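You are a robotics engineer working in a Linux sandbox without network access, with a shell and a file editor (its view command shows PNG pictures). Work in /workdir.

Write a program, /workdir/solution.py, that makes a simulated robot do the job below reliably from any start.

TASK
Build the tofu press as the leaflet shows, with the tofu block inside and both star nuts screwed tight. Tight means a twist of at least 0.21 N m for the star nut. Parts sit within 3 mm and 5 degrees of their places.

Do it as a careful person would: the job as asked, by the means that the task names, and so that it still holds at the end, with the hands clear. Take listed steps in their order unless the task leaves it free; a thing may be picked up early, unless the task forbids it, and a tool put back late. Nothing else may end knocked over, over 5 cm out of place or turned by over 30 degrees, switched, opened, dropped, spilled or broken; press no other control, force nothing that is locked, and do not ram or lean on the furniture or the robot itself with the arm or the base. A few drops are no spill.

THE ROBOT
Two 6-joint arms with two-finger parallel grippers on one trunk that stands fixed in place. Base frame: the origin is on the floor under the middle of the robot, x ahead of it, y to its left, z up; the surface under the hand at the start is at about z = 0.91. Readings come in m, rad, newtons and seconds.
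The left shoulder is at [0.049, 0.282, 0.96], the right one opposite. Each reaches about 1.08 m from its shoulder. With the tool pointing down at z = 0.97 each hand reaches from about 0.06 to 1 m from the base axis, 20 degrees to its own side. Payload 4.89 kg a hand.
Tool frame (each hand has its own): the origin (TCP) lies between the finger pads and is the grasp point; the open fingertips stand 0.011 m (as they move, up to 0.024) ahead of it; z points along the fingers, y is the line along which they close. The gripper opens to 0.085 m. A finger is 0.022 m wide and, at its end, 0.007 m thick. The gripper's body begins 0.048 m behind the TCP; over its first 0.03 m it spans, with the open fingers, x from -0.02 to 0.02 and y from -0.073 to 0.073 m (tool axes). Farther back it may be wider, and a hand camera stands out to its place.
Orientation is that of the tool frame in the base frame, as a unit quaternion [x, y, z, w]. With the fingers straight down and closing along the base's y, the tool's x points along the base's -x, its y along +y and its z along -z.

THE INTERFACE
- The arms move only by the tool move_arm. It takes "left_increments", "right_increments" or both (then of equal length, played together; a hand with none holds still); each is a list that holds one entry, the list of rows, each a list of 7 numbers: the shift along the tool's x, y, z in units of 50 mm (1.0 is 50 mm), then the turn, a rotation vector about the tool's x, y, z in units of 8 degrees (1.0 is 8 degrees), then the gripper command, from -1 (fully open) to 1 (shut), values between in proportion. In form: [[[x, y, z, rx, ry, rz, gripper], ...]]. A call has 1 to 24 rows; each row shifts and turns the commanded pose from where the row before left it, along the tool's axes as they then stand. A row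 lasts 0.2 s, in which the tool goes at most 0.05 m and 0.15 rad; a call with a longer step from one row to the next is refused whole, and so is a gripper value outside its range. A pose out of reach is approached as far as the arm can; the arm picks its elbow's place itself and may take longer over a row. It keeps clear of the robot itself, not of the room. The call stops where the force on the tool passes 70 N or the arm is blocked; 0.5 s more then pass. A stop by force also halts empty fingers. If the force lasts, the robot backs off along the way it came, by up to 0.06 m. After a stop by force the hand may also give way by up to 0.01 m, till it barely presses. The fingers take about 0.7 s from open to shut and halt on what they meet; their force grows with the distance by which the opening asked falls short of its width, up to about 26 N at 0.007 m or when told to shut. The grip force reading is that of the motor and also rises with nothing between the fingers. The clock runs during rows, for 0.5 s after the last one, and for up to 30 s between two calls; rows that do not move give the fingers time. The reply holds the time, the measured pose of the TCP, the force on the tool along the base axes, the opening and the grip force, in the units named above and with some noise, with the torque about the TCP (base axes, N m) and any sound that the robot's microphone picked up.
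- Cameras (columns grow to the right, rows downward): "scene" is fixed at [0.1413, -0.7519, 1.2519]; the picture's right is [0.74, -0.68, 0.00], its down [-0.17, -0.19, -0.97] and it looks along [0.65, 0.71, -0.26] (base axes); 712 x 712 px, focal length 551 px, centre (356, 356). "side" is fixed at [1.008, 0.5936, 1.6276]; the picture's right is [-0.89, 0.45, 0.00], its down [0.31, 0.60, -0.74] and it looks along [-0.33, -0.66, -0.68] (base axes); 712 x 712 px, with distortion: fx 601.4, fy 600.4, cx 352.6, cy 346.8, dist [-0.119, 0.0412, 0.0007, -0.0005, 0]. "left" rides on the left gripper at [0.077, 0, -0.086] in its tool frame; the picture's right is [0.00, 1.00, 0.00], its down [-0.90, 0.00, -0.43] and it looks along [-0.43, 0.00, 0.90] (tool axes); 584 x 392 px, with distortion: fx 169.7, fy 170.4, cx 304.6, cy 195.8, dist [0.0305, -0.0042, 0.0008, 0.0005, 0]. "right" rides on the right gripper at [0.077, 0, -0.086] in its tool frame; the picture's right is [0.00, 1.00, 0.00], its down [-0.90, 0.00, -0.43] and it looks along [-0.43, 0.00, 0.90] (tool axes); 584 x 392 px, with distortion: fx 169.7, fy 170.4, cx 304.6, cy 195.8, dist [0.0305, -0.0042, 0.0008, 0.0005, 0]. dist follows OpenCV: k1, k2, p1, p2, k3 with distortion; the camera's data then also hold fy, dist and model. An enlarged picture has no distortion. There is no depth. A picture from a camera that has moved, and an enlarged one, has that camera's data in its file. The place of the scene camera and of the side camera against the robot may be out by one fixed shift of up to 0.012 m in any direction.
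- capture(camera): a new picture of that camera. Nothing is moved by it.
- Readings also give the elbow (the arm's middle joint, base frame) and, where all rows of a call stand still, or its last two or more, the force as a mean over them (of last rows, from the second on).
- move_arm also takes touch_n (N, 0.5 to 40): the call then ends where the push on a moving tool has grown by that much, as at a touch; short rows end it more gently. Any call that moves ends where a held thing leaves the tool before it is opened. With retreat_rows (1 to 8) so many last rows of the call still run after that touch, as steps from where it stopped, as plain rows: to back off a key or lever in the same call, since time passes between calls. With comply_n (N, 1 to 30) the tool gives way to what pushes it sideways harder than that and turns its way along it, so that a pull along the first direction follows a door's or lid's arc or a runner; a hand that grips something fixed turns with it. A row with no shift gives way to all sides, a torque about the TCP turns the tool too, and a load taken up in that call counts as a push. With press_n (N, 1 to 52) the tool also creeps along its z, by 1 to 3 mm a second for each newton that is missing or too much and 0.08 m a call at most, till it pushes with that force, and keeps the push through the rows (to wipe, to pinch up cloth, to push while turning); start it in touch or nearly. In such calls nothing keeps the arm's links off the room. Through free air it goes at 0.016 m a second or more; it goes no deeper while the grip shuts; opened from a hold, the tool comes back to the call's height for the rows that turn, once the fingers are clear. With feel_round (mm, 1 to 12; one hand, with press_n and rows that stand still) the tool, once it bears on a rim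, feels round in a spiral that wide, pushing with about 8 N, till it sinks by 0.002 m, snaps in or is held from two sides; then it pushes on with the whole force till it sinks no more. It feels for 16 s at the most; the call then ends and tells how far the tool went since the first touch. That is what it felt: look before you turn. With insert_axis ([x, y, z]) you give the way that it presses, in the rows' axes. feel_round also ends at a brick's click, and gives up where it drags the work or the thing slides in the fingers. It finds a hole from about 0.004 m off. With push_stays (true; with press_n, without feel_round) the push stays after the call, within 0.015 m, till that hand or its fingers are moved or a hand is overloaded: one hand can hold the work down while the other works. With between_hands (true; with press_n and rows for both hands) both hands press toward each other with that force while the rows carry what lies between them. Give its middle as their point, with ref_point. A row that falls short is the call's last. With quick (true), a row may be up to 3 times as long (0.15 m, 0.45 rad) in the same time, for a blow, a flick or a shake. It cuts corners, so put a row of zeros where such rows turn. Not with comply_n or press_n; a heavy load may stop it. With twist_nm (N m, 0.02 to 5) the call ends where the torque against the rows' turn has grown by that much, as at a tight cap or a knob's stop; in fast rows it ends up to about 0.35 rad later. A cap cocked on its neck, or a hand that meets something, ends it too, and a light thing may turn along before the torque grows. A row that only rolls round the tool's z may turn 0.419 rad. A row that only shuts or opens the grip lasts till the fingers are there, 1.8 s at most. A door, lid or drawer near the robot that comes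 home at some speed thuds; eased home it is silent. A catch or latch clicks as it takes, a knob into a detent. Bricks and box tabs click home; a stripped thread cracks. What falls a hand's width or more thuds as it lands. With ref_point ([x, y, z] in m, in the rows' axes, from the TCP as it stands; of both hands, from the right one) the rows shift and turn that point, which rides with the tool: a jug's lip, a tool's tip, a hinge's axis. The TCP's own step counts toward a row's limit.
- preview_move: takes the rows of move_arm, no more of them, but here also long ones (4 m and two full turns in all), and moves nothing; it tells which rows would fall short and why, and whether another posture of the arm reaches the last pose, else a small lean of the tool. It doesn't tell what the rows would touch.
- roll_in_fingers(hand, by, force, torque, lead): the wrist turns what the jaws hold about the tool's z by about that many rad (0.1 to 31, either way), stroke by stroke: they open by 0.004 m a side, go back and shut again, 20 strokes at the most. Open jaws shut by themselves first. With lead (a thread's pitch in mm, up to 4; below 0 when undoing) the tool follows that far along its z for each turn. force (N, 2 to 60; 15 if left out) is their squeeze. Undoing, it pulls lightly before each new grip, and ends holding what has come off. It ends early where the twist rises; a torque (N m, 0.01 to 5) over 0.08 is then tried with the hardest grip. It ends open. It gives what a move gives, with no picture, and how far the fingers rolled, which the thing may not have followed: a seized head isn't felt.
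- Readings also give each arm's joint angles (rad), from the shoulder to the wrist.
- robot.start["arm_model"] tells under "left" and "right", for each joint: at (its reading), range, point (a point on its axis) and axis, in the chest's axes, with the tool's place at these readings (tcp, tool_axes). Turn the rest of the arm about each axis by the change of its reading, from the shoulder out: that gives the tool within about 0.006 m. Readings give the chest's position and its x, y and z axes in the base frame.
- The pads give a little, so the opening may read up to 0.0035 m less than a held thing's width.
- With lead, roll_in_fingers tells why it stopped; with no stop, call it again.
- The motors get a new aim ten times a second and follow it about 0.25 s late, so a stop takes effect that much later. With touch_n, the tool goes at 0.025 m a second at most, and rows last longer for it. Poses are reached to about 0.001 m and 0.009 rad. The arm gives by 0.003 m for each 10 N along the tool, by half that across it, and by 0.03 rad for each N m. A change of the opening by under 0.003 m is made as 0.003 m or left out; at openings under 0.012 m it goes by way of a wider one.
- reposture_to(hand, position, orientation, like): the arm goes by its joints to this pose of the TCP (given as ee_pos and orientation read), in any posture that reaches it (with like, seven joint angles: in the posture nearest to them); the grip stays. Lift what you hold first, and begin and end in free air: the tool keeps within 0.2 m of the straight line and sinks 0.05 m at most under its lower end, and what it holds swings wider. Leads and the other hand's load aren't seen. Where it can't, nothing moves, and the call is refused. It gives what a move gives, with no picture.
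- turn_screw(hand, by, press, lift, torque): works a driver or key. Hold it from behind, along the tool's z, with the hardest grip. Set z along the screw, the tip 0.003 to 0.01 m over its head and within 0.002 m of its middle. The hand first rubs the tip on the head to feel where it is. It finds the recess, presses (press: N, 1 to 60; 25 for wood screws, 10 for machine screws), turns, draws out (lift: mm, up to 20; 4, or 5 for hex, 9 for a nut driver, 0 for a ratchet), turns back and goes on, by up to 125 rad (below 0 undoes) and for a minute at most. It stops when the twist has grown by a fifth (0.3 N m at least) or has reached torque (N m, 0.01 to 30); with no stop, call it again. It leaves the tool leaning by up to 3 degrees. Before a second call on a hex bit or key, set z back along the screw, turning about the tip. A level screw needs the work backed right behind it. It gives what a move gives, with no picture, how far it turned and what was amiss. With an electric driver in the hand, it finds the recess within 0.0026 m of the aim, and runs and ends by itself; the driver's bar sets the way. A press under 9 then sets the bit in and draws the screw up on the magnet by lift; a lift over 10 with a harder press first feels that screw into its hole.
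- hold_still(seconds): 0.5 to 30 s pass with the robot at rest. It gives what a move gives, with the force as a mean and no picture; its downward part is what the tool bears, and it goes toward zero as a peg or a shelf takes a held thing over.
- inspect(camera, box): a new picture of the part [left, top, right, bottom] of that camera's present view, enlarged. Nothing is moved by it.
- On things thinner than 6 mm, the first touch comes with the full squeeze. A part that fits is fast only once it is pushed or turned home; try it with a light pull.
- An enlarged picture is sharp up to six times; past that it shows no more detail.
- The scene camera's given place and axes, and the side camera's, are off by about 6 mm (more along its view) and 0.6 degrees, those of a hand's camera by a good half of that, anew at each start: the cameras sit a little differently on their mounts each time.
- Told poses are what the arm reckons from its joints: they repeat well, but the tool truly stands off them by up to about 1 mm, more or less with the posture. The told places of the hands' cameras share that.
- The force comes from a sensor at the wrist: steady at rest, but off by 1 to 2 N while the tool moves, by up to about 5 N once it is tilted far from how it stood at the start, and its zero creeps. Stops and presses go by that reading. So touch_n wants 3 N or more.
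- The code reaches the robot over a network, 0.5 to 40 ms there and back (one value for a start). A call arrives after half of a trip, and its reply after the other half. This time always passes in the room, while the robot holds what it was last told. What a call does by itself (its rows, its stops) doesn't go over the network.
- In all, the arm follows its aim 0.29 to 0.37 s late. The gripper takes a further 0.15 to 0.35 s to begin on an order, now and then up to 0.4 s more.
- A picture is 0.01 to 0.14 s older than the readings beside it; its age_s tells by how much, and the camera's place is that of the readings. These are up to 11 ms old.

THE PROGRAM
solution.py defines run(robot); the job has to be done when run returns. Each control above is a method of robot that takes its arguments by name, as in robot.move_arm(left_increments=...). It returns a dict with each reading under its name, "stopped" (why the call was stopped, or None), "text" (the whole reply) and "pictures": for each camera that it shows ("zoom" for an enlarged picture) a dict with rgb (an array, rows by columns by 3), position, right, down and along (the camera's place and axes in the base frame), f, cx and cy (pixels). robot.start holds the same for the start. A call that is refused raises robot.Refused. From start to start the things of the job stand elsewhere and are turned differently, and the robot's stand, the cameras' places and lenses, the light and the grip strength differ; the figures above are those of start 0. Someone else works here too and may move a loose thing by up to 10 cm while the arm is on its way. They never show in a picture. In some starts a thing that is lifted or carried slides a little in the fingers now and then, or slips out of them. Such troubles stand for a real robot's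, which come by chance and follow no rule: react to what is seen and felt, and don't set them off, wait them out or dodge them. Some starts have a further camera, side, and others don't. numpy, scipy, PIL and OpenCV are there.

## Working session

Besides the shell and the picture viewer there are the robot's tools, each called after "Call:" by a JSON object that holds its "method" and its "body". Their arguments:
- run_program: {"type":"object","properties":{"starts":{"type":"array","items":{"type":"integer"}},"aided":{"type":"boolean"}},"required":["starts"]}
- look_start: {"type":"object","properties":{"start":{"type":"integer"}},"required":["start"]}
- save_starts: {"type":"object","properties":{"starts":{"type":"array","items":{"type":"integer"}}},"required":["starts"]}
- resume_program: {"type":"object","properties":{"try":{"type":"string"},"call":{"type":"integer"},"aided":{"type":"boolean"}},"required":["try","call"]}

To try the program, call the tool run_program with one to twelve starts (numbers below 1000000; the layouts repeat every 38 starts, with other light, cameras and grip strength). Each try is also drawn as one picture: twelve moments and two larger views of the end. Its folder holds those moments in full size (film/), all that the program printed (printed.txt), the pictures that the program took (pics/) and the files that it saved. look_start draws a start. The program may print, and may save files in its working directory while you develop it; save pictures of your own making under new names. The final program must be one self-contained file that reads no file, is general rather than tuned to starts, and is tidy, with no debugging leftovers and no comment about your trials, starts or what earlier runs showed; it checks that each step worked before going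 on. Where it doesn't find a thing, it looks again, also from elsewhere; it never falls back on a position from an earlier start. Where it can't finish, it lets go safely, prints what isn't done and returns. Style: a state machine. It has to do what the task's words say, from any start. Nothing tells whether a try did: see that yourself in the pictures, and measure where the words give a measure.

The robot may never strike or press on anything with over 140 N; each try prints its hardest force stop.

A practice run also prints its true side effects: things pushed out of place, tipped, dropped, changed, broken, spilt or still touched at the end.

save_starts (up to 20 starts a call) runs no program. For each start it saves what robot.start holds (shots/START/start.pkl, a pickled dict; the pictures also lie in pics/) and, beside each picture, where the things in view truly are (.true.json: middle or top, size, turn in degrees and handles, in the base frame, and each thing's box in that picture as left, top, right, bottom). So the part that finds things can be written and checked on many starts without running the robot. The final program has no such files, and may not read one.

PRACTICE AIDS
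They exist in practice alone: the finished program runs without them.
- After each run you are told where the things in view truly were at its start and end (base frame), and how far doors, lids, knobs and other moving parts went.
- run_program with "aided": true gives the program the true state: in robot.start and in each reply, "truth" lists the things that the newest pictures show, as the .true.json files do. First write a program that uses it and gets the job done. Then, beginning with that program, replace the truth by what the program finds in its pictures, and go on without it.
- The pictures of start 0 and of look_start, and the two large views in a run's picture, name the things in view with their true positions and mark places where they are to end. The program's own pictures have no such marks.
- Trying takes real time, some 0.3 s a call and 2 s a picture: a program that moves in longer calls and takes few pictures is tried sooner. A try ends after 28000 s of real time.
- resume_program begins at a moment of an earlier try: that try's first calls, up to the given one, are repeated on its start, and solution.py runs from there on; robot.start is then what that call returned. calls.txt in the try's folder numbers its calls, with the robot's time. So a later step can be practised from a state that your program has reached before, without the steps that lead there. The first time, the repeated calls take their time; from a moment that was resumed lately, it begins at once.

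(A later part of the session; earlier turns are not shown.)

View /workdir/viz/t170.png

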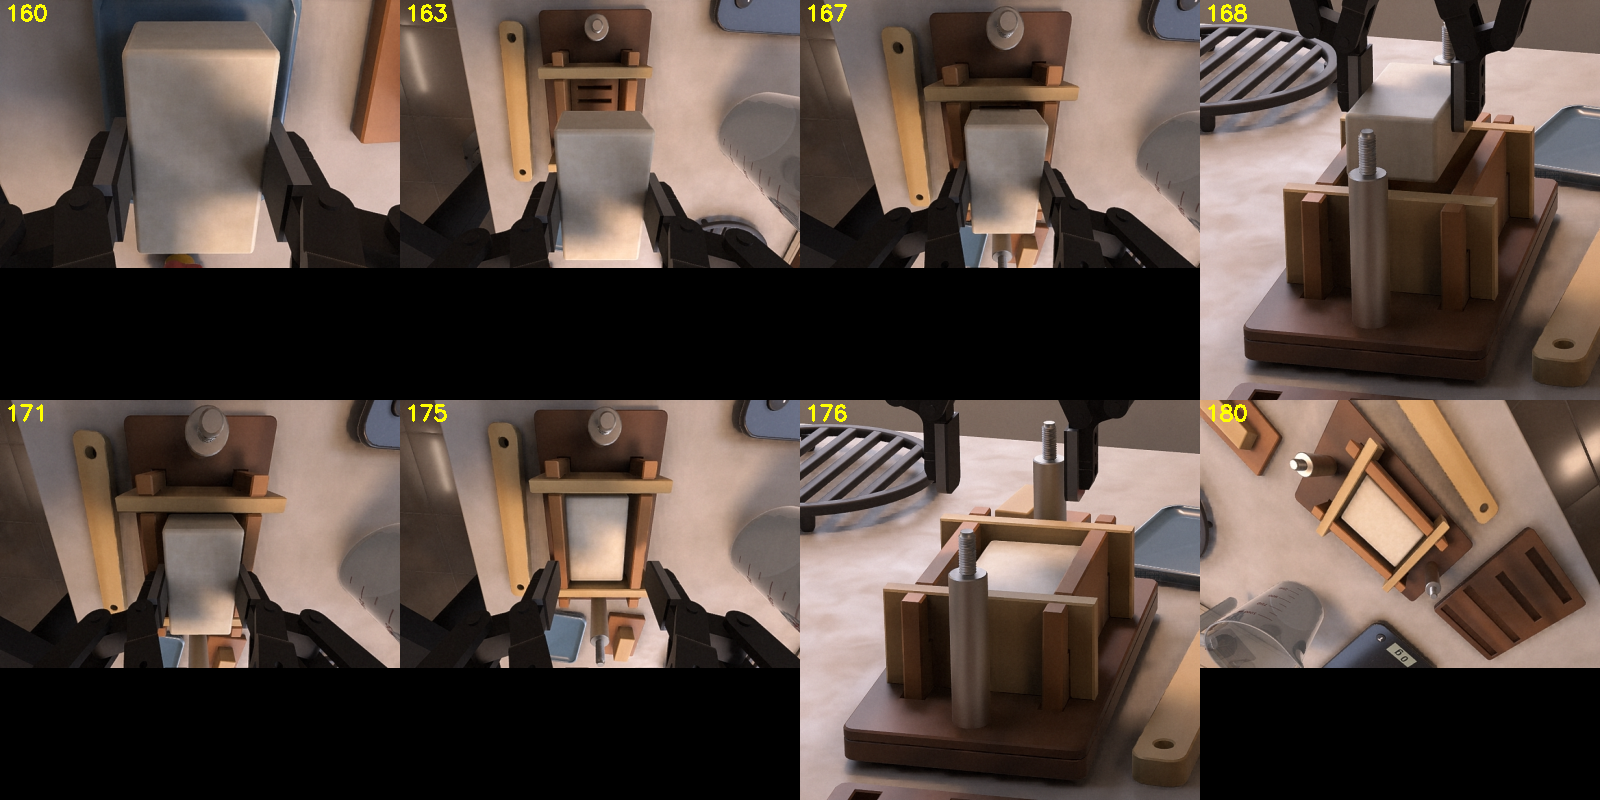

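```bash
cd /workdir && cmp solution.py runs/072_start177/solution.py && echo same; grep -n "^import\|^from" solution.py; grep -n -i "open(\|truth\|imwrite\|\.save\|pickle\|trial\|debug\|TODO\|start [0-9]" solution.py; grep -n "print(" solution.py; head -24 solution.py; tail -8 solution.py; grep -n "GROOVE_Y.*=" solution.py | head -1
```

```text
same
8:import collections
9:import enum
10:import functools
11:import itertools
12:import math
14:import cv2
15:import numpy as np
16:from scipy import ndimage
17:from scipy.optimize import least_squares
18:from scipy.spatial import cKDTree
19:from scipy.spatial.transform import Rotation
769:                trial = self.rate(turned, p + step[:, :3], blur)
770:                better = trial > score
771:                R[better], score[better] = turned[better], trial[better]
1697:                print(f"{state.name.lower()}: {trouble}")
1994:                print(f"carry: a {board.kind.name} has to be set in again")
2056:        print("The press is built.")
2181:        print("Not done: " + ", ".join(kind.name for kind in LEAFLET[self.step:]))
"""Builds the tofu press: long boards, short boards, drain grid, tofu, lid, bar and two star nuts.

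Every part is found by fitting a model of its edges to the pictures. A state machine fetches the parts in the
leaflet's order, measures how each one sits in the fingers, lowers it into place by touch and checks it in new
pictures. A part that has been moved or has slipped out is sought, set right and taken again.
"""

import collections
import enum
import functools
import itertools
import math

import cv2
import numpy as np
from scipy import ndimage
from scipy.optimize import least_squares
from scipy.spatial import cKDTree
from scipy.spatial.transform import Rotation

MM = 1e-3
DEG = math.pi / 180
UP = np.array([0.0, 0.0, 1.0])

                arm.release(RELEASE_BY)
                arm.back(45 * MM)
            self.park(arm)
        return State.DONE


def run(robot):
    Job(robot).run(State.SURVEY)
231:DECK, GROOVE_FLOOR, GROOVE_Y, WALL_TOP = 20, 14, 34, 70
```

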